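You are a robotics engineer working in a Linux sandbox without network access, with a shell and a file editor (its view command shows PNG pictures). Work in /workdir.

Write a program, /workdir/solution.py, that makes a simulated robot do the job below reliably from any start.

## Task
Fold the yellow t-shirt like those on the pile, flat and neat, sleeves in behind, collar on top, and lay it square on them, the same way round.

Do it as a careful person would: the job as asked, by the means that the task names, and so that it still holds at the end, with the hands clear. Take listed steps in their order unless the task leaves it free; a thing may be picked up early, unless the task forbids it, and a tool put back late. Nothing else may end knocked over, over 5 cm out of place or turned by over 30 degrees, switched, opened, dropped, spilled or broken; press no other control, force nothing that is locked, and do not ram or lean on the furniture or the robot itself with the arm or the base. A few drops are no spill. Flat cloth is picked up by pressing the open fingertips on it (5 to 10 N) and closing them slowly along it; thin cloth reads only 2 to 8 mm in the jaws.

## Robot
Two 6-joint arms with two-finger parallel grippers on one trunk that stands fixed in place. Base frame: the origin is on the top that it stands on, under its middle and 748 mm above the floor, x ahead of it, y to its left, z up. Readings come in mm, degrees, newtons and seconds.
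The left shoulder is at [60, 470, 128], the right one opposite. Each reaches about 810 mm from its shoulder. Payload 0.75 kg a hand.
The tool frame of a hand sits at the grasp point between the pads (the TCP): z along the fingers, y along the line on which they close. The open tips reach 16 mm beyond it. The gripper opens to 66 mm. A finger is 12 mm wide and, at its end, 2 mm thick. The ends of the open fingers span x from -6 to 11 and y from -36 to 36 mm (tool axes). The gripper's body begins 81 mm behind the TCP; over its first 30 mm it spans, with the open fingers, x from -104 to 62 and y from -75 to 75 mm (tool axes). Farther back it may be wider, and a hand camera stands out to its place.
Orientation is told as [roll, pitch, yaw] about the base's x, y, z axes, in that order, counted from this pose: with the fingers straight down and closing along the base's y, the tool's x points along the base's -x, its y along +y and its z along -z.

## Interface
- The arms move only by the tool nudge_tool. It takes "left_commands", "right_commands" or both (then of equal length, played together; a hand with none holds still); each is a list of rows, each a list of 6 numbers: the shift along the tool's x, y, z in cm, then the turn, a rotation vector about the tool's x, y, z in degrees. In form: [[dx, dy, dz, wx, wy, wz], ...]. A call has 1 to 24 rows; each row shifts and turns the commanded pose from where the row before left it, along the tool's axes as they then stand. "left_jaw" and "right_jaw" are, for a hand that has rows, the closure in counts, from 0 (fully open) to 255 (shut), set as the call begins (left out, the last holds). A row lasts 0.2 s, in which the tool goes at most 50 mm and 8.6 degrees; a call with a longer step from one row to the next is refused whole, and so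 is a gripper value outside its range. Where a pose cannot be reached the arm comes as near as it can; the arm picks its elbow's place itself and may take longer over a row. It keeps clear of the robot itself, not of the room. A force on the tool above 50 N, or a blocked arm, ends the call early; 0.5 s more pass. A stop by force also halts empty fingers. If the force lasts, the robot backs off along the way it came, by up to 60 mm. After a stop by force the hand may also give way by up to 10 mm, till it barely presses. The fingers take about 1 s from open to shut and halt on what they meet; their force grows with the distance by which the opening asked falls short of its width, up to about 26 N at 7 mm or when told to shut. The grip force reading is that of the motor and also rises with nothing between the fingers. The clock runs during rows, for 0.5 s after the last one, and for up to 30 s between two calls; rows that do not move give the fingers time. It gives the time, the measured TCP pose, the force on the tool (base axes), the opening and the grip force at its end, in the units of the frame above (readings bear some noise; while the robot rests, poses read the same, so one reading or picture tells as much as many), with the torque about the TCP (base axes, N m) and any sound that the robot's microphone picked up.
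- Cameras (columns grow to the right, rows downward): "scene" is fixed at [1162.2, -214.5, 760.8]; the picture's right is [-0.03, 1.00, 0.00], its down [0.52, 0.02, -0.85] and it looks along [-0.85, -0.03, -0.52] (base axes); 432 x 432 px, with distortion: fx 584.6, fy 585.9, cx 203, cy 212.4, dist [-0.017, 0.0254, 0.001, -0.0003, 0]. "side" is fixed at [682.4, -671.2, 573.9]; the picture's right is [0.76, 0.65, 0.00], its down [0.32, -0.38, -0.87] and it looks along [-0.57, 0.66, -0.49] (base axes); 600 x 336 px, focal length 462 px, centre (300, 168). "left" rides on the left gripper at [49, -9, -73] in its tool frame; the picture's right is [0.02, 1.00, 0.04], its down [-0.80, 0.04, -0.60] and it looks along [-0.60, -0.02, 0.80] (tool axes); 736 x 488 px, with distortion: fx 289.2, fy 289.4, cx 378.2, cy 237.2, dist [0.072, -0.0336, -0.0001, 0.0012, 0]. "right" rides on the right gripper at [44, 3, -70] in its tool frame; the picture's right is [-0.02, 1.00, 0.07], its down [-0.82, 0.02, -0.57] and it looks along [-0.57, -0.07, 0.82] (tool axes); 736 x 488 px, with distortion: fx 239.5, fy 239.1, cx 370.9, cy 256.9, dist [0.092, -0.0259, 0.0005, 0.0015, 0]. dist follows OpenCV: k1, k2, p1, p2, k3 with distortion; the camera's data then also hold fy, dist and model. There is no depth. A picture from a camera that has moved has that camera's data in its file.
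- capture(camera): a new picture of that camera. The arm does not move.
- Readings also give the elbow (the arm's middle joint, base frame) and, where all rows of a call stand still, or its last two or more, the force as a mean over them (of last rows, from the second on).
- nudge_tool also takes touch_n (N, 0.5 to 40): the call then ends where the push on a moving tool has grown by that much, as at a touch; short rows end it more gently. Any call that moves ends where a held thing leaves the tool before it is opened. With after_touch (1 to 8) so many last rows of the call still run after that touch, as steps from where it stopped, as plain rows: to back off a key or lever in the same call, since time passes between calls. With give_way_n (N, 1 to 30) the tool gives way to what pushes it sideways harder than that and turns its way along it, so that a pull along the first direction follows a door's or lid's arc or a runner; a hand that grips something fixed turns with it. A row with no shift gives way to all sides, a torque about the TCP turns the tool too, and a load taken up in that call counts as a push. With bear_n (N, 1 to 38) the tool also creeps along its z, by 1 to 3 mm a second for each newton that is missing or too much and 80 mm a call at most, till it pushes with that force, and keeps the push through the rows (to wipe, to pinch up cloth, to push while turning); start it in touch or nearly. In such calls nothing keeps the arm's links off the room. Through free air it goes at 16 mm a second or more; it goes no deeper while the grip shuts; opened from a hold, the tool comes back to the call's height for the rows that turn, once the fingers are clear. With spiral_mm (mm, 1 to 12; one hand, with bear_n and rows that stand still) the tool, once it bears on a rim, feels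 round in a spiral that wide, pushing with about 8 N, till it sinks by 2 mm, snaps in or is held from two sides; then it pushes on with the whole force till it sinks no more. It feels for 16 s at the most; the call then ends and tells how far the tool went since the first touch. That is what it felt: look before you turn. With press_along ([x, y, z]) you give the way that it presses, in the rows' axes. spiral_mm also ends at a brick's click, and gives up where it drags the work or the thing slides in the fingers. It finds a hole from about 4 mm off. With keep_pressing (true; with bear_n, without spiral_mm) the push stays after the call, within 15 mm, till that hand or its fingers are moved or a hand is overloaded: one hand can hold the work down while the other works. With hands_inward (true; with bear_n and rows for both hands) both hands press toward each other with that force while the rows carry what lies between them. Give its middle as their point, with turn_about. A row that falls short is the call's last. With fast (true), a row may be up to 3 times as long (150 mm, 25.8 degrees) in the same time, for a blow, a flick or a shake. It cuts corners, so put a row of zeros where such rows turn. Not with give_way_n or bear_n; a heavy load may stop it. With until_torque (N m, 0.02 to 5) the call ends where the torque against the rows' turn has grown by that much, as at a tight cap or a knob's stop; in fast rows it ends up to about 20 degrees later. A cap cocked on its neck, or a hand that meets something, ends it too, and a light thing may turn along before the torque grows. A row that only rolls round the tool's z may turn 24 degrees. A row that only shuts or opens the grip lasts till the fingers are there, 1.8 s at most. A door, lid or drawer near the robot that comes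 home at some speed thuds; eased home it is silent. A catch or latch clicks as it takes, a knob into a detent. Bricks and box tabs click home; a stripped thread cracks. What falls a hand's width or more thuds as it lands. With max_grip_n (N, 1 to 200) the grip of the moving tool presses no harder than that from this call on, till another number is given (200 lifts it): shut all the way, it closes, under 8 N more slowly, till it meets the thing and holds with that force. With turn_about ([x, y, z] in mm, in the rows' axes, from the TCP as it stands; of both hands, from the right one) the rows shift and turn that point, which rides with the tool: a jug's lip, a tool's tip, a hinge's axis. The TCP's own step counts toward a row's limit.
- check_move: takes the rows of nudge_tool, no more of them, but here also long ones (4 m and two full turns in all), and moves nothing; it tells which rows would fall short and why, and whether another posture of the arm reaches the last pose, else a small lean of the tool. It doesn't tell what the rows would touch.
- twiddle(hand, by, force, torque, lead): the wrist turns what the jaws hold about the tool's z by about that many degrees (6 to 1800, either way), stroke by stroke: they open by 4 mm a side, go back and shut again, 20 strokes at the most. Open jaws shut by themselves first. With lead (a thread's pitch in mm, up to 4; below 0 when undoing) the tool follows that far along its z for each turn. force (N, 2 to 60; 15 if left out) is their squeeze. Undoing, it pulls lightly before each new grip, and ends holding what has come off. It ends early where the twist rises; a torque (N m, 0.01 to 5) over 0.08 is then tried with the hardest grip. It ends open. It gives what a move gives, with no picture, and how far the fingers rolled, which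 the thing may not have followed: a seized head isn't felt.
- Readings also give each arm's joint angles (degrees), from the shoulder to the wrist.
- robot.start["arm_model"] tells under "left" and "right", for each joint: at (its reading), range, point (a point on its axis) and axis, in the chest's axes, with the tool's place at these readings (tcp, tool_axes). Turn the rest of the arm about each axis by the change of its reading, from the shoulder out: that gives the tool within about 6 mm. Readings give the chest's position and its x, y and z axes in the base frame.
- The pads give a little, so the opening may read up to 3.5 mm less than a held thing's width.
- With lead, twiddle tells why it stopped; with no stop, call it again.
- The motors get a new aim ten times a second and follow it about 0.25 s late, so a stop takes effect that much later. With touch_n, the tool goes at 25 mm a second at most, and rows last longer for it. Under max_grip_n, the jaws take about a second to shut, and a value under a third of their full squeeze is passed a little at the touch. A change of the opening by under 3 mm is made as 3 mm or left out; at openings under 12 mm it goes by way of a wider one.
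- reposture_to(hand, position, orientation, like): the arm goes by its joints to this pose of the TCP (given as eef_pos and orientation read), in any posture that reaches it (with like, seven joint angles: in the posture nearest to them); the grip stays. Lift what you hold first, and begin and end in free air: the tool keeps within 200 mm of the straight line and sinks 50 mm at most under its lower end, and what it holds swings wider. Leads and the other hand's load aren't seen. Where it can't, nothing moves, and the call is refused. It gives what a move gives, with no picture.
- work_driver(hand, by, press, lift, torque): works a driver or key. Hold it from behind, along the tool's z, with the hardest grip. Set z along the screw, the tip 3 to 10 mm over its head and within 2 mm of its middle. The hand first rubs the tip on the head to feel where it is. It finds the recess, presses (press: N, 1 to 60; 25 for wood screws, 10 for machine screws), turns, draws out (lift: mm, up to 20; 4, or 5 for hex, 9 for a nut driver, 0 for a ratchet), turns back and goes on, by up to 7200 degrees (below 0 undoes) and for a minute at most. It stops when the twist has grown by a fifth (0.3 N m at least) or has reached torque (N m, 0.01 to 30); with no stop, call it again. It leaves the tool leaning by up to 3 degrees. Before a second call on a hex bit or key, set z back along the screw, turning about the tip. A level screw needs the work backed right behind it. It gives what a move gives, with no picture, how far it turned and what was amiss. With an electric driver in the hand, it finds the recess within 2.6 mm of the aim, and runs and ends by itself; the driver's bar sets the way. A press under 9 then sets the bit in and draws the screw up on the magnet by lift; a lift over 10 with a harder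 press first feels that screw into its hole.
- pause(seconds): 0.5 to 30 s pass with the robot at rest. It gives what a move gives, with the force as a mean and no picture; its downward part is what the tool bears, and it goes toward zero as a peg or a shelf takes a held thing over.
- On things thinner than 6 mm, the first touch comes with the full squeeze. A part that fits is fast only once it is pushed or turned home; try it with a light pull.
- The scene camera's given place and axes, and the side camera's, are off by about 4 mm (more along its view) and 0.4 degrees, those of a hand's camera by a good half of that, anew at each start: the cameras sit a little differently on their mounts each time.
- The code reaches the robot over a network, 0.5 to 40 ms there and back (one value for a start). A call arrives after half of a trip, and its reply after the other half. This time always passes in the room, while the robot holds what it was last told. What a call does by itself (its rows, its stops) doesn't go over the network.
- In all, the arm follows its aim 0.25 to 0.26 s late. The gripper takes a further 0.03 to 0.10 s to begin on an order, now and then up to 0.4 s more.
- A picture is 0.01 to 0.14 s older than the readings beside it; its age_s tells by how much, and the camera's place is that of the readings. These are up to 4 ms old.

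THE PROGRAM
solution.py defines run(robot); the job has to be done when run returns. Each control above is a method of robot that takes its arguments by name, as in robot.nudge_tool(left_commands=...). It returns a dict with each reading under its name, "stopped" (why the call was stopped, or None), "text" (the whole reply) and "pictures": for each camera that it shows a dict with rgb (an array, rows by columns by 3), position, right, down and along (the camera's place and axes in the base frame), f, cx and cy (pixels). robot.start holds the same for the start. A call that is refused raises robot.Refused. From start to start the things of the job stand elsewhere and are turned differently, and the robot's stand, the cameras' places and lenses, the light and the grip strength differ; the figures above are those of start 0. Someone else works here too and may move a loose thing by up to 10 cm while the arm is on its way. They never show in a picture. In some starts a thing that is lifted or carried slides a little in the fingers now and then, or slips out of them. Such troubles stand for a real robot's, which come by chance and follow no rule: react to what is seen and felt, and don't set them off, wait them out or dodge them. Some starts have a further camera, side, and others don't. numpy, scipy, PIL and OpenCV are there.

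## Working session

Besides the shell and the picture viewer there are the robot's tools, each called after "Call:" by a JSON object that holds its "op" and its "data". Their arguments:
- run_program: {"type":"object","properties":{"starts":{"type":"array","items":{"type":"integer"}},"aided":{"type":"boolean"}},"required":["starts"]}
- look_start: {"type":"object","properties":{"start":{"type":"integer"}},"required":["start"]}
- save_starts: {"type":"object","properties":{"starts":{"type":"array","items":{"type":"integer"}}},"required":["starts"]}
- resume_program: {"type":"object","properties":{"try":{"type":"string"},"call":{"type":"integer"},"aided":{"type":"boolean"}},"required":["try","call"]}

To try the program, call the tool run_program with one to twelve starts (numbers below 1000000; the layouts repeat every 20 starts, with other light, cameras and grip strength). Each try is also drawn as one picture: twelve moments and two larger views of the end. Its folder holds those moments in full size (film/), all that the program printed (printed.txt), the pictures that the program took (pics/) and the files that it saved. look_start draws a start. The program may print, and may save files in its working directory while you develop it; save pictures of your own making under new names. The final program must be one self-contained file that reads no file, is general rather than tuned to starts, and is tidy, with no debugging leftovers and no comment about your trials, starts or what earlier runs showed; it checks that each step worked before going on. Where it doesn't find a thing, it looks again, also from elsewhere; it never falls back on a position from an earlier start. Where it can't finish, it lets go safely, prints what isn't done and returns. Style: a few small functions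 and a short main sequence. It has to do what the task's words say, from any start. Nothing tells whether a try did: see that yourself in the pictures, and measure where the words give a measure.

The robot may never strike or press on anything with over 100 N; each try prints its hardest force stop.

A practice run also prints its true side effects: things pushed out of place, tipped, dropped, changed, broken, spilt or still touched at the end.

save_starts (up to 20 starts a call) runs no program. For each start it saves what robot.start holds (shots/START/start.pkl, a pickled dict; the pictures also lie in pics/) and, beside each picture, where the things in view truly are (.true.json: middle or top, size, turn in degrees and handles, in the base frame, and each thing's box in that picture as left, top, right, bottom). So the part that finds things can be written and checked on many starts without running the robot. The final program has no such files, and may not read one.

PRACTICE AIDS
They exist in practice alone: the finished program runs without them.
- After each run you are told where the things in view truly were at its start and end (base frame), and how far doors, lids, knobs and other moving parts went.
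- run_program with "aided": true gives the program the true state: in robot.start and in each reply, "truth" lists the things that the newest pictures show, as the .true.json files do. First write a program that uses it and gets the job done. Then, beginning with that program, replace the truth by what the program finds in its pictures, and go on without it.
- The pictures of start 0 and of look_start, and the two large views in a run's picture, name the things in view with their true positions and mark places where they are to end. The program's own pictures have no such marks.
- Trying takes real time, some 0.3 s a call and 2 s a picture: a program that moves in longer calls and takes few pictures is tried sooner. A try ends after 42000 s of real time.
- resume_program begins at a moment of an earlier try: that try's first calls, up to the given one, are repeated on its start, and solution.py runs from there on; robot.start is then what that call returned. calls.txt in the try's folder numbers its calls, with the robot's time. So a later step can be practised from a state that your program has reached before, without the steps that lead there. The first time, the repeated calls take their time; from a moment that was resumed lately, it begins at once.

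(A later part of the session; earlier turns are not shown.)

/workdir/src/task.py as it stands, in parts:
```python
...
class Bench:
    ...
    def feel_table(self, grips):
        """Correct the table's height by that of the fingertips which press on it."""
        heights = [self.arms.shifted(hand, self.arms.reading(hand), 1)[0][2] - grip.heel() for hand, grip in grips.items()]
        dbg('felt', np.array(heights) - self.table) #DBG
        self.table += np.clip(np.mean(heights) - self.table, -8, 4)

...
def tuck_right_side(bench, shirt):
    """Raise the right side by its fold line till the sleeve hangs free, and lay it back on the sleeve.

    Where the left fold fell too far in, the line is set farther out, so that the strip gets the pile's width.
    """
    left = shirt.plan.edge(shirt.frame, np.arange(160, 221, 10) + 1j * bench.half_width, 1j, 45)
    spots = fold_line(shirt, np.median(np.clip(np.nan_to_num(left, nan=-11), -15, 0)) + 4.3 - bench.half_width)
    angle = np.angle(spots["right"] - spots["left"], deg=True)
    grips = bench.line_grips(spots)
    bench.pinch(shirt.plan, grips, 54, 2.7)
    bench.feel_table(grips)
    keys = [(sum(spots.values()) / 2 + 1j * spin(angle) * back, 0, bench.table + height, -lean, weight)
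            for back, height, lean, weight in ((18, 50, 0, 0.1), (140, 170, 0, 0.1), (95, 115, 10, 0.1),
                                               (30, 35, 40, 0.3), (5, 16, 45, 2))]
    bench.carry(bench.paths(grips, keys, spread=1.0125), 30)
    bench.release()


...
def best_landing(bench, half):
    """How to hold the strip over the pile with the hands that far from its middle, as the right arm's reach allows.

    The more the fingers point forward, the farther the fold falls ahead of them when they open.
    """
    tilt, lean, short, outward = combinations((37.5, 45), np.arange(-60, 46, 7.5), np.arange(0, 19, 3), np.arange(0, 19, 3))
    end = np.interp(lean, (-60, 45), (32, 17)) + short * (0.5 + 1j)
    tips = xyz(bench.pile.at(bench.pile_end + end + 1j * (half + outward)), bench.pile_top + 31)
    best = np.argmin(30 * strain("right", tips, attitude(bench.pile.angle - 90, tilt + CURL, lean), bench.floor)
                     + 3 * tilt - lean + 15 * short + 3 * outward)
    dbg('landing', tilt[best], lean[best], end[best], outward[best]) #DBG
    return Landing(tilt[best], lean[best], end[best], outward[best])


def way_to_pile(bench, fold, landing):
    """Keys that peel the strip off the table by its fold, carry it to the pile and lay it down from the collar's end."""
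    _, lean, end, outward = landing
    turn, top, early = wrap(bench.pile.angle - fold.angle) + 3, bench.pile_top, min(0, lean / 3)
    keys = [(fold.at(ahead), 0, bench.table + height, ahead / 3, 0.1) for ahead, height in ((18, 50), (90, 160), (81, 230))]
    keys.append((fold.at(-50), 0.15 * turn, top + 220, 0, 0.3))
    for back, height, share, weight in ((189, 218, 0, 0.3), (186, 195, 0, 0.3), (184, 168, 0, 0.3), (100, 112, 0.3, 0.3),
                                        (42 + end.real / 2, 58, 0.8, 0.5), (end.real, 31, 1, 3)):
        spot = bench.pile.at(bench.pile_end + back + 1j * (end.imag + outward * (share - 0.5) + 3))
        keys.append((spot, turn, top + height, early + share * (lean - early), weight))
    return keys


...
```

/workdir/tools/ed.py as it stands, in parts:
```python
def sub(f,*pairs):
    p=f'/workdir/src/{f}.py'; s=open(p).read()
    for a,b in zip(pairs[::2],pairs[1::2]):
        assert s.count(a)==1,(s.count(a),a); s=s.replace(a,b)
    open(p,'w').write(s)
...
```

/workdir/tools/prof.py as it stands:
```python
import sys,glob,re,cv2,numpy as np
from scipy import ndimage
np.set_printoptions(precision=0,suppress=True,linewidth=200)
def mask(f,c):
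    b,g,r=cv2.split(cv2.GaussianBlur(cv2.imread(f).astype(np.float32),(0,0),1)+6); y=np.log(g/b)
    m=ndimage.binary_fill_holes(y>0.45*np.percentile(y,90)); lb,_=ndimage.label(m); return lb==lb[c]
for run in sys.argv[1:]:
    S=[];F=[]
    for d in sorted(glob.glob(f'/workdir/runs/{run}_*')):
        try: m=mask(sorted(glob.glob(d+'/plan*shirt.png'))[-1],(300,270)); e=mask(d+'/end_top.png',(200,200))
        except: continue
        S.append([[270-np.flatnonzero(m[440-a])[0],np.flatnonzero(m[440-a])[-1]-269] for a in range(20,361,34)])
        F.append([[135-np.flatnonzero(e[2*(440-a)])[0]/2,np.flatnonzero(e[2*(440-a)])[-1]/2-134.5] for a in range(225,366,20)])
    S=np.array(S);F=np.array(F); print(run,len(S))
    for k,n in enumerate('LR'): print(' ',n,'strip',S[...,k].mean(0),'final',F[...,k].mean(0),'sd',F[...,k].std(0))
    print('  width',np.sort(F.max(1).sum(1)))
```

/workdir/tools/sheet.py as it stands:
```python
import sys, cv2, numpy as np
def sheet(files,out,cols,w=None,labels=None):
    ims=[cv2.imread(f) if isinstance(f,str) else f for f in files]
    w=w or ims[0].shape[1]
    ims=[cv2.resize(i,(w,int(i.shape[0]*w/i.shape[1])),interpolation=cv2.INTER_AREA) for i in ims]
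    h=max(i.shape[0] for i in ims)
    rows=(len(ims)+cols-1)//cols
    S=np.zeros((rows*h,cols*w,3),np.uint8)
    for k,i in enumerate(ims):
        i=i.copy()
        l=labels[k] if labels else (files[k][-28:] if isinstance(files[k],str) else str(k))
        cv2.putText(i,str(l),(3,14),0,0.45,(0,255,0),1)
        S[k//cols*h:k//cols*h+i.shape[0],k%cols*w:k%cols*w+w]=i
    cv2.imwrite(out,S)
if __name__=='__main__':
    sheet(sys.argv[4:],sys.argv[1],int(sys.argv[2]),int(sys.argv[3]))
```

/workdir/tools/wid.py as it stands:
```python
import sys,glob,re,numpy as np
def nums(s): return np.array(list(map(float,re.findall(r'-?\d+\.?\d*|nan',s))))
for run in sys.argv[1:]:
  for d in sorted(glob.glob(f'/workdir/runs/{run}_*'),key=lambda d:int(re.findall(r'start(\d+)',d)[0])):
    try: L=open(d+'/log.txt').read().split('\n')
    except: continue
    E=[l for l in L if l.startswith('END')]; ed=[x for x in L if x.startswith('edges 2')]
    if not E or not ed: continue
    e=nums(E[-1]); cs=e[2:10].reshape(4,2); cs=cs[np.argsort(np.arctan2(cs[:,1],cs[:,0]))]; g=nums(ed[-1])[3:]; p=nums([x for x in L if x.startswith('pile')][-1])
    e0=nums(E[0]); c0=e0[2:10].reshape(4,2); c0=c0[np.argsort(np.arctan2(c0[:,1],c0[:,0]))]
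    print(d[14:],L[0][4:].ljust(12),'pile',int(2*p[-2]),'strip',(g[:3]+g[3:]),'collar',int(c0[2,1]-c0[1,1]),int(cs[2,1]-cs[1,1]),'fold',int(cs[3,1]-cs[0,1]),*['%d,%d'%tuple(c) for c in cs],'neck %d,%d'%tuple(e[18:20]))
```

```bash
cd /workdir && python3 - <<'E'
import sys,glob,cv2; sys.path.insert(0,'tools')
from sheet import sheet
f=[]
for n in (437,425,432):
    d=f'runs/031_start{n}'
    s=sorted(glob.glob(d+'/pics/*side.png')) or sorted(glob.glob(d+'/pics/*scene.png'))
    f+=[sorted(glob.glob(f'{d}/plan*shirt.png'))[-1],*s[-2:],f'{d}/end_side0.png']
sheet(f,'view/a.png',4,400)
E
```

```text
(no output)
```

View /workdir/view/a.png

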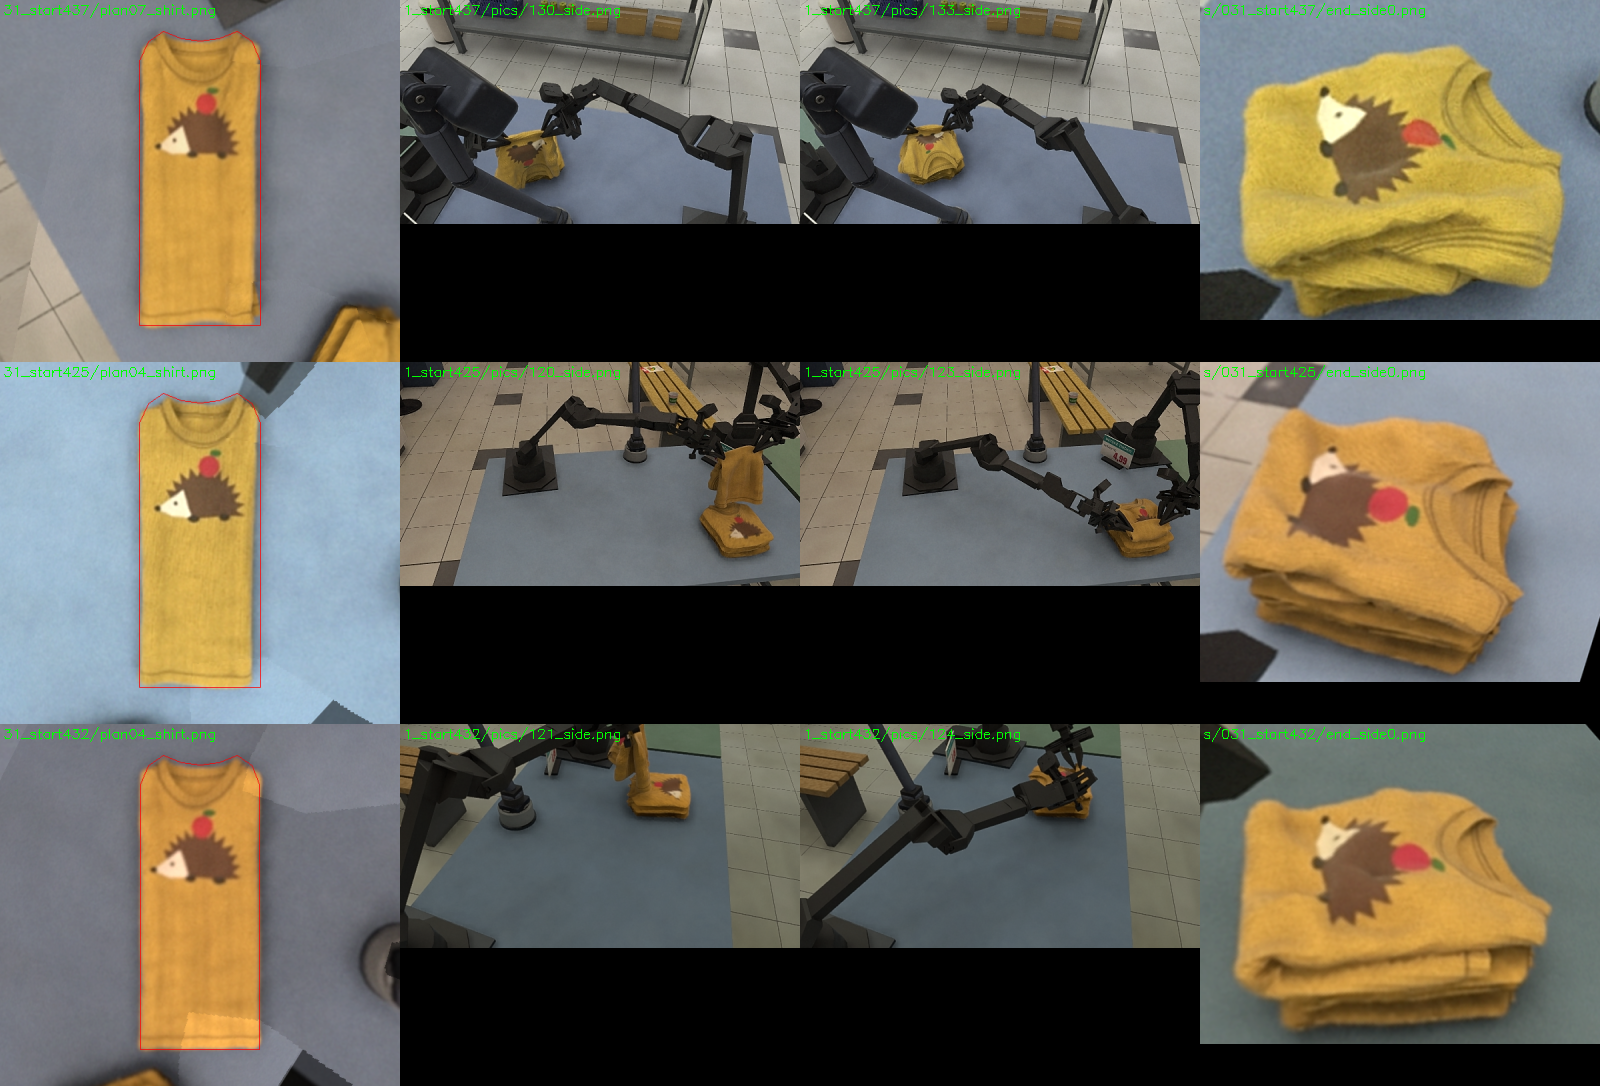

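```bash
cd /workdir && cat > tools/along.py <<'E'
import sys,glob,re,numpy as np
def nums(s): return np.array(list(map(float,re.findall(r'-?\d+\.?\d*|nan',s))))
R=[]
for run in sys.argv[1:]:
  for d in sorted(glob.glob(f'/workdir/runs/{run}_*')):
    L=open(d+'/log.txt').read().split('\n'); f=lambda k:[nums(x) for x in L if x.startswith(k)]
    if not f('END'): continue
    e=f('END')[-1]; cs=e[2:10].reshape(4,2); cs=cs[np.argsort(np.arctan2(cs[:,1],cs[:,0]))]; la=f('landing')[-1]
    e1,e2,ln=f('edges 1')[-1],f('edges 2')[-1],f('line')[-1]; res=e2[3:6]+e2[6:9]-e1[3:6]+np.linspace(ln[1],ln[3],3)
    T=f('   T')[-3][:15].reshape(5,3); c=T[:,0]+1j*T[:,1]; sh=f('shirt')[-1]; u=np.exp(1j*np.radians(sh[2])); q=(c-c[4])/u
    R.append((la[1],f"{d[14:17]}_{d[-3:]} tilt {la[0]:.0f} lean {la[1]:3.0f} end {la[2]:.0f} | fold {cs[0,0]:4.0f} {cs[3,0]:4.0f} neck {e[18]:3.0f} hem {(e[10]+e[12])/2:3.0f} pile {e[-3]:2.0f} | res {res[0]:3.0f} {res[1]:3.0f} {res[2]:3.0f} flaps L {q[0].imag:3.0f} {q[3].imag:3.0f} R {-q[1].imag:3.0f} {-q[2].imag:3.0f} top {f('   T')[-3][15]-f('calib')[-1][24]:2.0f} | sh L {cs[2,1]-e[19]:3.0f} R {e[19]-cs[1,1]:3.0f}"))
for _,r in sorted(R): print(r)
E
python3 tools/along.py 026 027 031; python3 - <<'E'
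import sys,glob,cv2; sys.path.insert(0,'tools')
from sheet import sheet
f=[];L=[]
for d in sorted(glob.glob('runs/031_*')):
    f.append(cv2.imread(sorted(glob.glob(f'{d}/plan*shirt.png'))[-1])[25:460,165:375]); L.append(d[-3:])
sheet(f,'view/a.png',6,250,L)
E
```

```text
031_425 tilt 38 lean -60 end 32 | fold -100 -105 neck  79 hem  58 pile  6 | res -12 -12 -14 flaps L  29 -47 R  -1 -29 top 36 | sh L  92 R  84
026_372 tilt 38 lean -45 end 30 | fold  -85 -104 neck  88 hem  71 pile  2 | res   2  -4 -10 flaps L  23 -51 R   7 -22 top 36 | sh L  64 R  86
031_419 tilt 45 lean -45 end 30 | fold  -86  -95 neck  86 hem  70 pile -0 | res   6   1  -6 flaps L  19 -55 R  20 -32 top 40 | sh L  92 R  93
031_432 tilt 38 lean -45 end 30 | fold -109 -104 neck  85 hem  50 pile  4 | res  10  -0  -6 flaps L  19 -58 R  23 -13 top 41 | sh L  74 R  84
026_392 tilt 38 lean -38 end 29 | fold  -83  -89 neck  93 hem  74 pile  3 | res  10   6   6 flaps L  30 -40 R  29 -20 top 40 | sh L  97 R  95
027_412 tilt 38 lean -38 end 29 | fold  -84  -90 neck  88 hem  77 pile  5 | res   8   2   4 flaps L  23 -46 R  28 -21 top 38 | sh L  81 R  92
027_403 tilt 38 lean -30 end 28 | fold  -82  -85 neck  90 hem  63 pile  3 | res  14  -2   0 flaps L  95 -43 R  17 -21 top 45 | sh L 102 R  82
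027_418 tilt 38 lean -30 end 28 | fold -104  -84 neck  87 hem  60 pile  1 | res   4  -3  -4 flaps L  37 -34 R  29 -15 top 34 | sh L 104 R  86
027_401 tilt 38 lean -22 end 27 | fold -106  -94 neck  84 hem  64 pile  1 | res   2  -8  -6 flaps L  20 -55 R  32 -22 top 37 | sh L  85 R  93
027_415 tilt 38 lean -15 end 26 | fold -104  -90 neck  81 hem  73 pile  2 | res   6   8   8 flaps L  35 -42 R  28 -26 top 30 | sh L  95 R  93
031_435 tilt 38 lean -15 end 26 | fold  -99  -91 neck  85 hem  69 pile  3 | res   0   0  -0 flaps L  25 -38 R   9 -33 top 30 | sh L 102 R  81
026_375 tilt 38 lean  -8 end 24 | fold  -98 -111 neck  80 hem  56 pile  2 | res   6  12  16 flaps L  39 -41 R  42  25 top 37 | sh L  92 R 115
026_376 tilt 38 lean  -8 end 24 | fold -100  -93 neck  85 hem  59 pile -1 | res   0  -8  -6 flaps L  47 -43 R  58  11 top 30 | sh L  95 R  84
026_396 tilt 38 lean  -8 end 24 | fold -100  -95 neck  90 hem  68 pile -1 | res   2  -3  -6 flaps L  35 -37 R  15 -18 top 30 | sh L  94 R 108
027_416 tilt 38 lean  -8 end 24 | fold  -96  -86 neck  90 hem  60 pile -1 | res  -2  -2   2 flaps L  25 -47 R  45 -16 top 28 | sh L  99 R  98
031_436 tilt 38 lean  -8 end 24 | fold -102  -98 neck  93 hem  48 pile -1 | res   6  -1  -8 flaps L  37 -59 R  31 -19 top 32 | sh L  99 R  86
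026_388 tilt 38 lean   8 end 22 | fold -102  -82 neck  85 hem  66 pile -1 | res  14  -4 -10 flaps L  30 -54 R   8 -26 top 27 | sh L  92 R  96
027_408 tilt 38 lean   8 end 22 | fold  -87  -88 neck  90 hem  80 pile -2 | res   4  -8 -14 flaps L  44 -47 R  -3 -28 top 32 | sh L 105 R  76
031_428 tilt 38 lean   8 end 22 | fold -102  -91 neck  78 hem  65 pile -1 | res   0 -10 -12 flaps L  49 -39 R  10 -22 top 37 | sh L  98 R  72
031_437 tilt 38 lean   8 end 22 | fold -101  -96 neck  95 hem  52 pile  2 | res   4 -10 -10 flaps L  29 -60 R  79  -8 top 34 | sh L  78 R 129
026_368 tilt 38 lean  15 end 21 | fold  -94  -84 neck  89 hem  64 pile -1 | res  22  -1   0 flaps L  48 -26 R  11 -13 top 31 | sh L 103 R  52
027_400 tilt 38 lean  15 end 21 | fold  -85  -87 neck  96 hem  70 pile  2 | res  -0 -10  -6 flaps L  31 -48 R  19 -46 top 33 | sh L  89 R  80
031_431 tilt 38 lean  30 end 19 | fold  -85 -104 neck  80 hem  61 pile  7 | res   6  -2  -6 flaps L  13  20 R  28 -25 top 39 | sh L  94 R  93
026_362 tilt 38 lean  45 end 17 | fold -100  -99 neck  86 hem  70 pile -3 | res  10   2   4 flaps L  24 -26 R  21  11 top 30 | sh L 104 R  93
026_366 tilt 38 lean  45 end 17 | fold  -94  -92 neck  91 hem  65 pile -1 | res  16  -0  -4 flaps L  21 -58 R  38  -8 top 27 | sh L  88 R 103
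026_369 tilt 38 lean  45 end 17 | fold  -75  -97 neck  96 hem  78 pile  8 | res  12  -8 -14 flaps L  17 -53 R  38 -10 top 33 | sh L  81 R  86
026_373 tilt 38 lean  45 end 17 | fold -100  -88 neck  82 hem  63 pile -0 | res  -0  -8 -12 flaps L  24 -48 R  27 -24 top 40 | sh L  96 R  72
026_386 tilt 38 lean  45 end 17 | fold  -80  -98 neck  80 hem  56 pile -2 | res   8  -2  -2 flaps L  58 -38 R  49  -5 top 28 | sh L  96 R  98
027_404 tilt 38 lean  45 end 17 | fold  -91  -94 neck  84 hem  72 pile  1 | res  -2  -8  -6 flaps L  16 -50 R  51 -25 top 28 | sh L  92 R  82
027_406 tilt 38 lean  45 end 17 | fold  -80  -97 neck  73 hem  58 pile -1 | res   8  -6 -10 flaps L  28 -43 R   9  10 top 27 | sh L 103 R  71
027_410 tilt 38 lean  45 end 17 | fold  -89  -95 neck  91 hem  76 pile -1 | res  -4  -6  -8 flaps L   8 -51 R  32 -10 top 26 | sh L  91 R  91
031_422 tilt 38 lean  45 end 17 | fold  -96  -81 neck  92 hem  78 pile -3 | res   2  -4  -8 flaps L  47 -34 R  19 -45 top 32 | sh L  95 R  70
031_429 tilt 38 lean  45 end 17 | fold  -84  -95 neck  95 hem  69 pile  5 | res  -6 -10  -8 flaps L  16 -57 R  32 -32 top 31 | sh L  82 R  77
031_430 tilt 38 lean  45 end 17 | fold  -89  -85 neck 100 hem  64 pile  3 | res   4  -4 -12 flaps L  26 -25 R  15 -39 top 35 | sh L  99 R  76
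031_433 tilt 38 lean  45 end 17 | fold -103  -91 neck  86 hem  75 pile  0 | res   6  -3  -2 flaps L  34 -48 R  25 -15 top 41 | sh L 100 R  90
```

View /workdir/view/a.png

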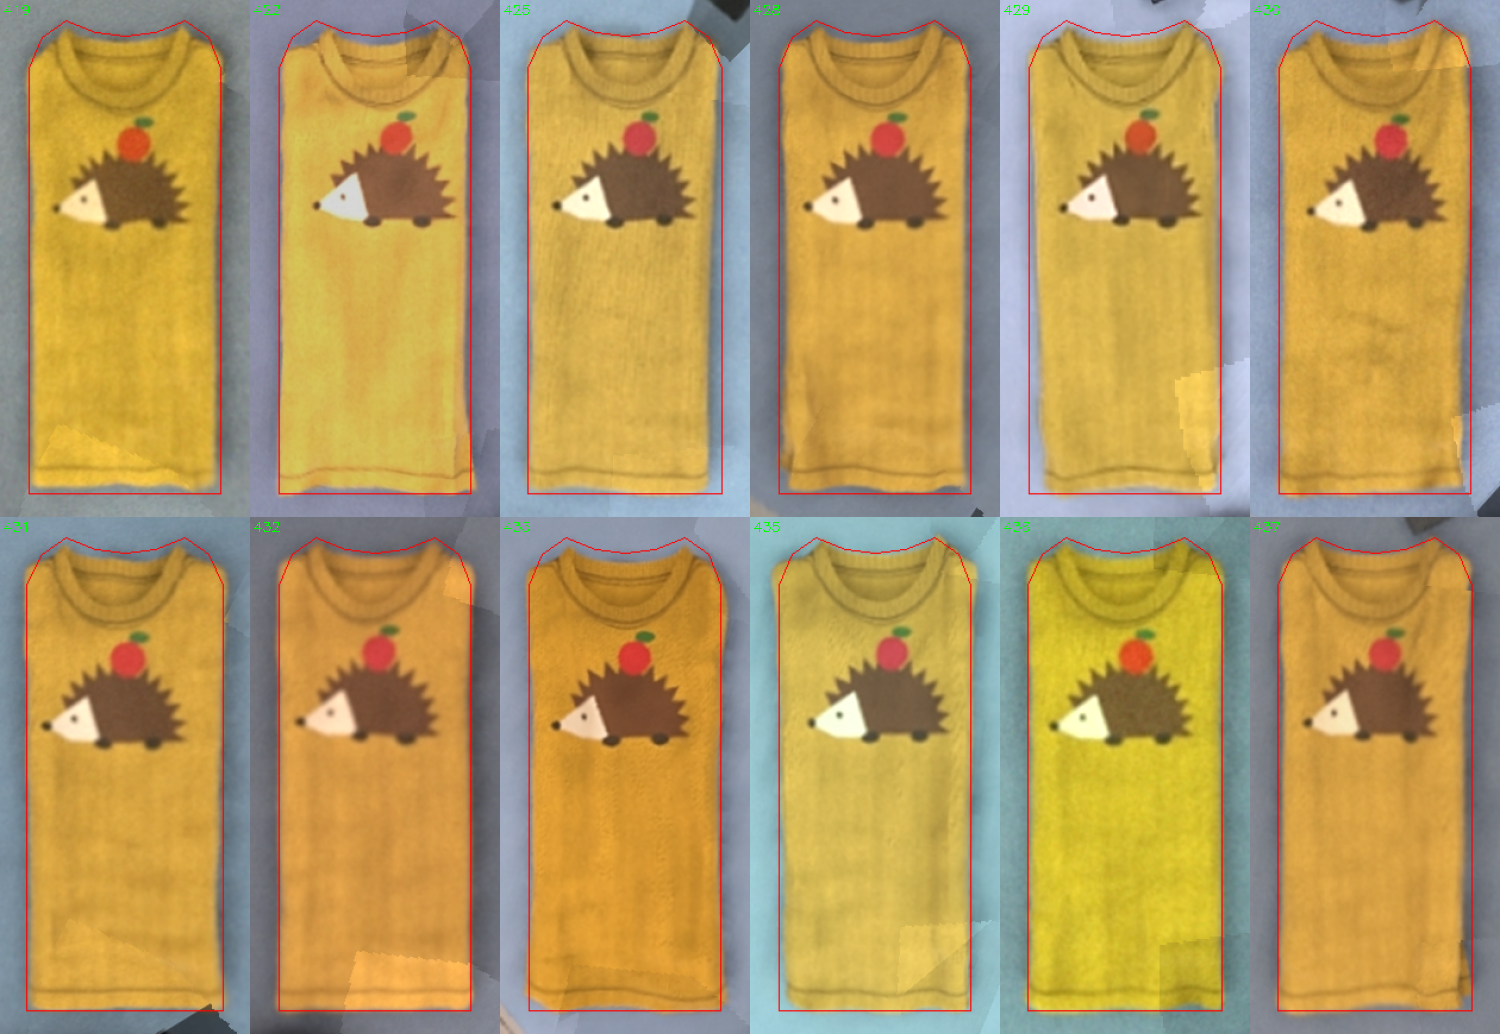

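```bash
cd /workdir && grep -c "feel_table" src/task.py && cp -r src /tmp/src_031 && python3 - <<'E'
exec(open('tools/ed.py').read())
sub('task','np.clip(np.mean(heights) - self.table, -8, 4)','np.clip(np.mean(heights) - 3 - self.table, -8, 4)',
'''(140, 170, 0, 0.1), (95, 115, 10, 0.1),
                                               (30, 35, 40, 0.3), (5, 16, 45, 2))]''','''(140, 170, 0, 0.1), (120, 115, 15, 0.1),
                                               (56, 38, 40, 0.3), (28, 20, 45, 1), (5, 16, 45, 2))]''',
'(-60, 45), (32, 17)','(-60, 45), (37, 21)',
'((189, 218, 0, 0.3), (186, 195, 0, 0.3), (184, 168, 0, 0.3), (100, 112, 0.3, 0.3),','((193, 218, 0, 0.3), (190, 195, 0, 0.3), (188, 168, 0, 0.3), (104, 112, 0.3, 0.3),',
'(42 + end.real / 2','(44 + end.real / 2')
E
./build.sh
```

```text
2
1062 solution.py
```

Call:
{"op": "run_program", "data": {"starts": [437,457,456,476,444,446,455,449,450,441,452,445], "aided": true}}

```text
start 437: the program ran to its end; ended at 303 s after 132 calls; force stops 0; side effects: none; picture: runs/032_start437/film.png
truly, at the start (base frame, mm): yellow t-shirt middle [290.0, -190.0, -2.0], its own corners (two of the hem, then the upper outer ends) [[80.0, -48.0, -3.0], [92.0, -349.0, -2.0], [401.0, -416.0, -2.0], [382.0, 44.0, -2.0]], the middle of its top edge [470.0, -183.0, -3.0], 100% lying open; folded yellow t-shirt middle [212.0, 150.0, 46.0], turned 119.0 degrees; folded yellow t-shirt middle [215.0, 146.0, 25.0], turned 120.0 degrees; folded yellow t-shirt middle [217.0, 152.0, 5.0], turned 117.0 degrees
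truly, at the end (base frame, mm): yellow t-shirt middle [219.0, 161.0, 70.0], its own corners (two of the hem, then the upper outer ends) [[181.0, 97.0, 66.0], [132.0, 156.0, 63.0], [181.0, 142.0, 65.0], [199.0, 165.0, 61.0]], the middle of its top edge [130.0, 99.0, 58.0], 27% lying open; folded yellow t-shirt middle [212.0, 150.0, 46.0], turned 119.0 degrees; folded yellow t-shirt middle [215.0, 146.0, 25.0], turned 120.0 degrees; folded yellow t-shirt middle [217.0, 152.0, 5.0], turned 117.0 degrees

start 457: the program ran to its end; ended at 305 s after 134 calls; force stops 0; side effects: none; picture: runs/032_start457/film.png
truly, at the start (base frame, mm): yellow t-shirt middle [290.0, -190.0, -2.0], its own corners (two of the hem, then the upper outer ends) [[80.0, -48.0, -3.0], [92.0, -349.0, -2.0], [401.0, -416.0, -2.0], [382.0, 44.0, -2.0]], the middle of its top edge [470.0, -183.0, -3.0], 100% lying open; folded yellow t-shirt middle [212.0, 150.0, 46.0], turned 119.0 degrees; folded yellow t-shirt middle [215.0, 146.0, 25.0], turned 120.0 degrees; folded yellow t-shirt middle [217.0, 152.0, 5.0], turned 117.0 degrees
truly, at the end (base frame, mm): yellow t-shirt middle [216.0, 154.0, 69.0], its own corners (two of the hem, then the upper outer ends) [[168.0, 110.0, 59.0], [135.0, 140.0, 64.0], [180.0, 95.0, 76.0], [163.0, 170.0, 70.0]], the middle of its top edge [129.0, 106.0, 58.0], 28% lying open; folded yellow t-shirt middle [212.0, 150.0, 46.0], turned 119.0 degrees; folded yellow t-shirt middle [215.0, 146.0, 25.0], turned 120.0 degrees; folded yellow t-shirt middle [217.0, 152.0, 5.0], turned 117.0 degrees

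start 456: the program ran to its end; ended at 285 s after 123 calls; force stops 0; side effects: none; picture: runs/032_start456/film.png
truly, at the start (base frame, mm): yellow t-shirt middle [295.0, -188.0, -3.0], its own corners (two of the hem, then the upper outer ends) [[77.0, -56.0, -3.0], [104.0, -356.0, -2.0], [416.0, -409.0, -2.0], [375.0, 50.0, -2.0]], the middle of its top edge [474.0, -172.0, -3.0], 100% lying open; folded yellow t-shirt middle [182.0, 197.0, 46.0], turned 120.0 degrees; folded yellow t-shirt middle [185.0, 192.0, 25.0], turned 121.0 degrees; folded yellow t-shirt middle [187.0, 198.0, 5.0], turned 119.0 degrees
truly, at the end (base frame, mm): yellow t-shirt middle [184.0, 203.0, 70.0], its own corners (two of the hem, then the upper outer ends) [[130.0, 117.0, 66.0], [121.0, 201.0, 67.0], [157.0, 151.0, 71.0], [105.0, 201.0, 64.0]], the middle of its top edge [99.0, 155.0, 58.0], 27% lying open; folded yellow t-shirt middle [182.0, 197.0, 46.0], turned 120.0 degrees; folded yellow t-shirt middle [185.0, 192.0, 25.0], turned 121.0 degrees; folded yellow t-shirt middle [187.0, 198.0, 5.0], turned 119.0 degrees

start 476: the program ran to its end; ended at 303 s after 135 calls; force stops 0; side effects: none; picture: runs/032_start476/film.png
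truly, at the start (base frame, mm): yellow t-shirt middle [295.0, -188.0, -3.0], its own corners (two of the hem, then the upper outer ends) [[77.0, -56.0, -3.0], [104.0, -356.0, -2.0], [416.0, -409.0, -2.0], [375.0, 50.0, -2.0]], the middle of its top edge [474.0, -172.0, -3.0], 100% lying open; folded yellow t-shirt middle [182.0, 197.0, 46.0], turned 120.0 degrees; folded yellow t-shirt middle [185.0, 192.0, 25.0], turned 121.0 degrees; folded yellow t-shirt middle [187.0, 198.0, 5.0], turned 119.0 degrees
truly, at the end (base frame, mm): yellow t-shirt middle [192.0, 206.0, 69.0], its own corners (two of the hem, then the upper outer ends) [[134.0, 149.0, 64.0], [107.0, 211.0, 66.0], [179.0, 144.0, 79.0], [132.0, 213.0, 63.0]], the middle of its top edge [109.0, 148.0, 58.0], 29% lying open; folded yellow t-shirt middle [182.0, 197.0, 46.0], turned 120.0 degrees; folded yellow t-shirt middle [185.0, 192.0, 25.0], turned 121.0 degrees; folded yellow t-shirt middle [187.0, 198.0, 5.0], turned 119.0 degrees

start 444: the program ran to its end; ended at 312 s after 135 calls; force stops 0; side effects: none; picture: runs/032_start444/film.png
truly, at the start (base frame, mm): yellow t-shirt middle [292.0, -186.0, -2.0], its own corners (two of the hem, then the upper outer ends) [[78.0, -48.0, -3.0], [96.0, -348.0, -2.0], [406.0, -410.0, -1.0], [379.0, 50.0, -1.0]], the middle of its top edge [472.0, -175.0, -3.0], 100% lying open; folded yellow t-shirt middle [223.0, 193.0, 46.0], turned 80.0 degrees; folded yellow t-shirt middle [223.0, 188.0, 26.0], turned 82.0 degrees; folded yellow t-shirt middle [230.0, 193.0, 6.0], turned 79.0 degrees
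truly, at the end (base frame, mm): yellow t-shirt middle [221.0, 190.0, 69.0], its own corners (two of the hem, then the upper outer ends) [[134.0, 180.0, 65.0], [145.0, 233.0, 65.0], [149.0, 162.0, 79.0], [189.0, 238.0, 69.0]], the middle of its top edge [123.0, 187.0, 65.0], 27% lying open; folded yellow t-shirt middle [223.0, 193.0, 46.0], turned 80.0 degrees; folded yellow t-shirt middle [223.0, 188.0, 26.0], turned 82.0 degrees; folded yellow t-shirt middle [230.0, 193.0, 6.0], turned 79.0 degrees

start 446: the program ran to its end; ended at 300 s after 134 calls; force stops 0; side effects: none; picture: runs/032_start446/film.png
truly, at the start (base frame, mm): yellow t-shirt middle [303.0, -195.0, -1.0], its own corners (two of the hem, then the upper outer ends) [[90.0, -56.0, -1.0], [106.0, -356.0, -1.0], [416.0, -420.0, 0.0], [391.0, 40.0, 0.0]], the middle of its top edge [483.0, -186.0, -1.0], 100% lying open; folded yellow t-shirt middle [245.0, 167.0, 48.0], turned 73.0 degrees; folded yellow t-shirt middle [246.0, 164.0, 27.0], turned 74.0 degrees; folded yellow t-shirt middle [253.0, 168.0, 7.0], turned 71.0 degrees
truly, at the end (base frame, mm): yellow t-shirt middle [247.0, 166.0, 71.0], its own corners (two of the hem, then the upper outer ends) [[149.0, 128.0, 66.0], [183.0, 224.0, 63.0], [185.0, 164.0, 67.0], [212.0, 190.0, 67.0]], the middle of its top edge [157.0, 195.0, 59.0], 28% lying open; folded yellow t-shirt middle [245.0, 167.0, 48.0], turned 73.0 degrees; folded yellow t-shirt middle [246.0, 164.0, 27.0], turned 74.0 degrees; folded yellow t-shirt middle [253.0, 168.0, 7.0], turned 71.0 degrees

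start 455: the program ran to its end; ended at 280 s after 128 calls; force stops 0; side effects: none; picture: runs/032_start455/film.png
truly, at the start (base frame, mm): yellow t-shirt middle [334.0, -138.0, -6.0], its own corners (two of the hem, then the upper outer ends) [[92.0, -151.0, -8.0], [278.0, -386.0, -7.0], [356.0, -171.0, 6.0], [285.0, 101.0, -7.0]], the middle of its top edge [487.0, -35.0, -8.0], 92% lying open; folded yellow t-shirt middle [140.0, 198.0, 41.0], turned 131.0 degrees; folded yellow t-shirt middle [145.0, 192.0, 21.0], turned 133.0 degrees; folded yellow t-shirt middle [143.0, 201.0, 1.0], turned 130.0 degrees
truly, at the end (base frame, mm): yellow t-shirt middle [146.0, 206.0, 65.0], its own corners (two of the hem, then the upper outer ends) [[112.0, 142.0, 56.0], [81.0, 159.0, 61.0], [144.0, 136.0, 74.0], [80.0, 186.0, 69.0]], the middle of its top edge [64.0, 150.0, 54.0], 27% lying open; folded yellow t-shirt middle [140.0, 198.0, 41.0], turned 131.0 degrees; folded yellow t-shirt middle [145.0, 192.0, 21.0], turned 133.0 degrees; folded yellow t-shirt middle [143.0, 201.0, 1.0], turned 130.0 degrees

start 449: the program ran to its end; ended at 290 s after 130 calls; force stops 0; side effects: none; picture: runs/032_start449/film.png
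truly, at the start (base frame, mm): yellow t-shirt middle [267.0, -215.0, -6.0], its own corners (two of the hem, then the upper outer ends) [[81.0, -43.0, -6.0], [47.0, -342.0, -5.0], [342.0, -456.0, -5.0], [394.0, 2.0, -5.0]], the middle of its top edge [447.0, -236.0, -6.0], 100% lying open; folded yellow t-shirt middle [347.0, 152.0, 43.0], turned 84.0 degrees; folded yellow t-shirt middle [345.0, 146.0, 22.0], turned 86.0 degrees; folded yellow t-shirt middle [351.0, 153.0, 2.0], turned 83.0 degrees
truly, at the end (base frame, mm): yellow t-shirt middle [347.0, 154.0, 67.0], its own corners (two of the hem, then the upper outer ends) [[269.0, 117.0, 73.0], [272.0, 184.0, 74.0], [288.0, 138.0, 74.0], [300.0, 175.0, 66.0]], the middle of its top edge [265.0, 163.0, 54.0], 26% lying open; folded yellow t-shirt middle [347.0, 152.0, 43.0], turned 84.0 degrees; folded yellow t-shirt middle [345.0, 146.0, 22.0], turned 86.0 degrees; folded yellow t-shirt middle [351.0, 153.0, 2.0], turned 83.0 degrees

start 450: the program ran to its end; ended at 318 s after 140 calls; force stops 0; side effects: none; picture: runs/032_start450/film.png
truly, at the start (base frame, mm): yellow t-shirt middle [246.0, -187.0, -5.0], its own corners (two of the hem, then the upper outer ends) [[123.0, -175.0, 16.0], [41.0, -335.0, -5.0], [348.0, -411.0, -7.0], [339.0, 48.0, -6.0]], the middle of its top edge [424.0, -180.0, -7.0], 97% lying open; folded yellow t-shirt middle [263.0, 188.0, 42.0], turned 58.0 degrees; folded yellow t-shirt middle [265.0, 183.0, 22.0], turned 59.0 degrees; folded yellow t-shirt middle [273.0, 183.0, 1.0], turned 56.0 degrees
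truly, at the end (base frame, mm): yellow t-shirt middle [261.0, 197.0, 67.0], its own corners (two of the hem, then the upper outer ends) [[184.0, 214.0, 55.0], [212.0, 248.0, 57.0], [201.0, 220.0, 68.0], [226.0, 254.0, 67.0]], the middle of its top edge [180.0, 252.0, 55.0], 27% lying open; folded yellow t-shirt middle [267.0, 188.0, 42.0], turned 60.0 degrees; folded yellow t-shirt middle [265.0, 183.0, 22.0], turned 59.0 degrees; folded yellow t-shirt middle [273.0, 183.0, 1.0], turned 56.0 degrees

start 441: the program ran to its end; ended at 311 s after 134 calls; force stops 0; side effects: none; picture: runs/032_start441/film.png
truly, at the start (base frame, mm): yellow t-shirt middle [352.0, -143.0, -6.0], its own corners (two of the hem, then the upper outer ends) [[99.0, -159.0, -7.0], [292.0, -390.0, -6.0], [578.0, -255.0, -5.0], [282.0, 98.0, -5.0]], the middle of its top edge [491.0, -27.0, -7.0], 100% lying open; folded yellow t-shirt middle [168.0, 196.0, 42.0], turned 132.0 degrees; folded yellow t-shirt middle [171.0, 190.0, 22.0], turned 133.0 degrees; folded yellow t-shirt middle [170.0, 200.0, 1.0], turned 131.0 degrees
truly, at the end (base frame, mm): yellow t-shirt middle [177.0, 202.0, 66.0], its own corners (two of the hem, then the upper outer ends) [[138.0, 133.0, 58.0], [101.0, 159.0, 62.0], [148.0, 158.0, 72.0], [140.0, 184.0, 68.0]], the middle of its top edge [107.0, 140.0, 57.0], 27% lying open; folded yellow t-shirt middle [168.0, 196.0, 42.0], turned 132.0 degrees; folded yellow t-shirt middle [171.0, 190.0, 22.0], turned 133.0 degrees; folded yellow t-shirt middle [170.0, 200.0, 1.0], turned 131.0 degrees

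start 452: the program ran to its end; ended at 288 s after 128 calls; force stops 0; side effects: none; picture: runs/032_start452/film.png
truly, at the start (base frame, mm): yellow t-shirt middle [409.0, -162.0, -6.0], its own corners (two of the hem, then the upper outer ends) [[188.0, -36.0, -8.0], [222.0, -335.0, -7.0], [525.0, -357.0, -3.0], [484.0, 76.0, -7.0]], the middle of its top edge [587.0, -145.0, -8.0], 100% lying open; folded yellow t-shirt middle [376.0, 230.0, 41.0], turned 102.0 degrees; folded yellow t-shirt middle [376.0, 222.0, 21.0], turned 103.0 degrees; folded yellow t-shirt middle [380.0, 229.0, 1.0], turned 101.0 degrees
truly, at the end (base frame, mm): yellow t-shirt middle [389.0, 234.0, 64.0], its own corners (two of the hem, then the upper outer ends) [[305.0, 181.0, 56.0], [305.0, 243.0, 55.0], [366.0, 197.0, 65.0], [351.0, 298.0, 68.0]], the middle of its top edge [297.0, 192.0, 56.0], 24% lying open; folded yellow t-shirt middle [376.0, 230.0, 41.0], turned 102.0 degrees; folded yellow t-shirt middle [376.0, 222.0, 21.0], turned 103.0 degrees; folded yellow t-shirt middle [380.0, 229.0, 1.0], turned 101.0 degrees

start 445: the program ran to its end; ended at 318 s after 136 calls; force stops 0; side effects: none; picture: runs/032_start445/film.png
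truly, at the start (base frame, mm): yellow t-shirt middle [420.0, -193.0, -3.0], its own corners (two of the hem, then the upper outer ends) [[228.0, -34.0, -4.0], [209.0, -333.0, -4.0], [435.0, -291.0, 16.0], [540.0, 23.0, -4.0]], the middle of its top edge [599.0, -213.0, -4.0], 98% lying open; folded yellow t-shirt middle [498.0, 201.0, 45.0], turned 91.0 degrees; folded yellow t-shirt middle [497.0, 193.0, 24.0], turned 92.0 degrees; folded yellow t-shirt middle [502.0, 200.0, 4.0], turned 89.0 degrees; price stand middle [112.0, 328.0, 50.0], turned 26.0 degrees
truly, at the end (base frame, mm): yellow t-shirt middle [512.0, 197.0, 68.0], its own corners (two of the hem, then the upper outer ends) [[427.0, 105.0, 64.0], [437.0, 256.0, 60.0], [478.0, 151.0, 77.0], [491.0, 258.0, 65.0]], the middle of its top edge [409.0, 186.0, 56.0], 28% lying open; price stand middle [112.0, 328.0, 50.0], turned 26.0 degrees; folded yellow t-shirt middle [498.0, 201.0, 45.0], turned 91.0 degrees; folded yellow t-shirt middle [497.0, 193.0, 24.0], turned 92.0 degrees; folded yellow t-shirt middle [502.0, 200.0, 4.0], turned 89.0 degrees
```

```bash
cd /workdir && python3 tools/rep.py 032 end; python3 tools/wid.py 032 | cut -c10-; python3 tools/along.py 032; python3 tools/prof.py 032; grep -E "^(SETB)" runs/032_*/log.txt | cut -c15- | tr '\n' ' '
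```

```text
437              pile 162 strip [153. 149. 151.] collar 149 149 fold 141 -89,-78 104,-70 86,79 -99,63 neck 96,5
441              pile 162 strip [155. 153. 164.] collar 183 179 fold 144 -100,-73 77,-84 74,95 -94,71 neck 83,1
444              pile 163 strip [155. 147. 151.] collar 162 164 fold 144 -81,-70 96,-64 74,100 -88,74 neck 97,23
445              pile 160 strip [153. 147. 150.] collar 161 164 fold 139 -102,-60 91,-69 73,95 -90,79 neck 89,13
446              pile 161 strip [171. 158. 167.] collar 173 175 fold 166 -80,-84 92,-84 81,91 -85,82 neck 92,-1
449              pile 160 strip [155. 153. 161.] collar 159 159 fold 150 -82,-79 97,-74 80,85 -81,71 neck 83,-2
450              pile 160 strip [143. 141. 154.] collar 172 175 fold 134 -75,-71 104,-91 93,84 -80,63 neck 107,-12
452              pile 161 strip [143. 141. 146.] collar 158 158 fold 128 -84,-69 76,-72 75,86 -99,59 neck 85,21
455              pile 163 strip [155. 153. 157.] collar 182 182 fold 150 -90,-82 80,-93 72,89 -95,68 neck 89,-14
456              pile 162 strip [149. 137. 145.] collar 169 172 fold 139 -95,-73 83,-87 85,85 -87,66 neck 93,-5
457              pile 161 strip [154. 154. 156.] collar 172 173 fold 152 -91,-75 86,-91 85,82 -91,77 neck 94,-2
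476              pile 163 strip [163. 157. 159.] collar 173 175 fold 153 -105,-77 85,-83 76,92 -94,76 neck 88,6
032_445 tilt 38 lean -60 end 37 | fold -102  -90 neck  89 hem  66 pile  3 | res  -2  -8 -12 flaps L  27 -65 R  12 -45 top 34 | sh L  82 R  82
032_452 tilt 38 lean -45 end 35 | fold  -84  -99 neck  85 hem  74 pile  5 | res  -6 -13 -12 flaps L  13 -77 R   5 -24 top 36 | sh L  65 R  93
032_441 tilt 38 lean -22 end 31 | fold -100  -94 neck  83 hem  70 pile  1 | res   2  -4   4 flaps L  22 -67 R  26 -42 top 35 | sh L  94 R  85
032_455 tilt 38 lean -15 end 30 | fold  -90  -95 neck  89 hem  64 pile  1 | res  10  -6  -6 flaps L  31 -44 R   3 -62 top 30 | sh L 103 R  79
032_456 tilt 38 lean  -8 end 29 | fold  -95  -87 neck  93 hem  68 pile -1 | res  -6 -20 -20 flaps L  19 -80 R  14 -17 top 26 | sh L  90 R  82
032_476 tilt 38 lean  -8 end 29 | fold -105  -94 neck  88 hem  62 pile -2 | res  10  -1 -12 flaps L  39 -62 R  47 -52 top 28 | sh L  86 R  89
032_437 tilt 38 lean   8 end 27 | fold  -89  -99 neck  96 hem  60 pile  2 | res  -2 -10 -12 flaps L  31 -59 R  56 -26 top 29 | sh L  74 R  75
032_457 tilt 38 lean   8 end 27 | fold  -91  -91 neck  94 hem  65 pile  1 | res   4  -4  -8 flaps L  30 -57 R   8 -27 top 28 | sh L  84 R  89
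032_444 tilt 38 lean  45 end 21 | fold  -81  -88 neck  97 hem  84 pile  0 | res  -2 -12 -12 flaps L  13 -73 R  53 -26 top 27 | sh L  77 R  87
032_446 tilt 38 lean  45 end 21 | fold  -80  -85 neck  92 hem  78 pile  0 | res  18   2   2 flaps L  56 -41 R  38 -40 top 26 | sh L  92 R  83
032_449 tilt 38 lean  45 end 21 | fold  -82  -81 neck  83 hem  76 pile  7 | res   2  -4  -8 flaps L  28 -53 R  25 -39 top 28 | sh L  87 R  72
032_450 tilt 38 lean  45 end 21 | fold  -75  -80 neck 107 hem  82 pile  6 | res  10 -12 -20 flaps L  19 -50 R   7 -40 top 31 | sh L  96 R  79
032 12
  L strip [80. 78. 77. 76. 76. 76. 75. 75. 76. 77. 78.] final [76. 77. 78. 80. 85. 87. 87. 88.] sd [6. 5. 5. 5. 5. 4. 5. 4.]
  R strip [76. 75. 75. 74. 74. 75. 75. 76. 78. 78. 80.] final [77. 78. 80. 82. 84. 86. 86. 84.] sd [3. 2. 3. 3. 3. 3. 3. 8.]
  width [167. 170. 172. 172. 174. 176. 177. 178. 178. 179. 182. 182.]
```

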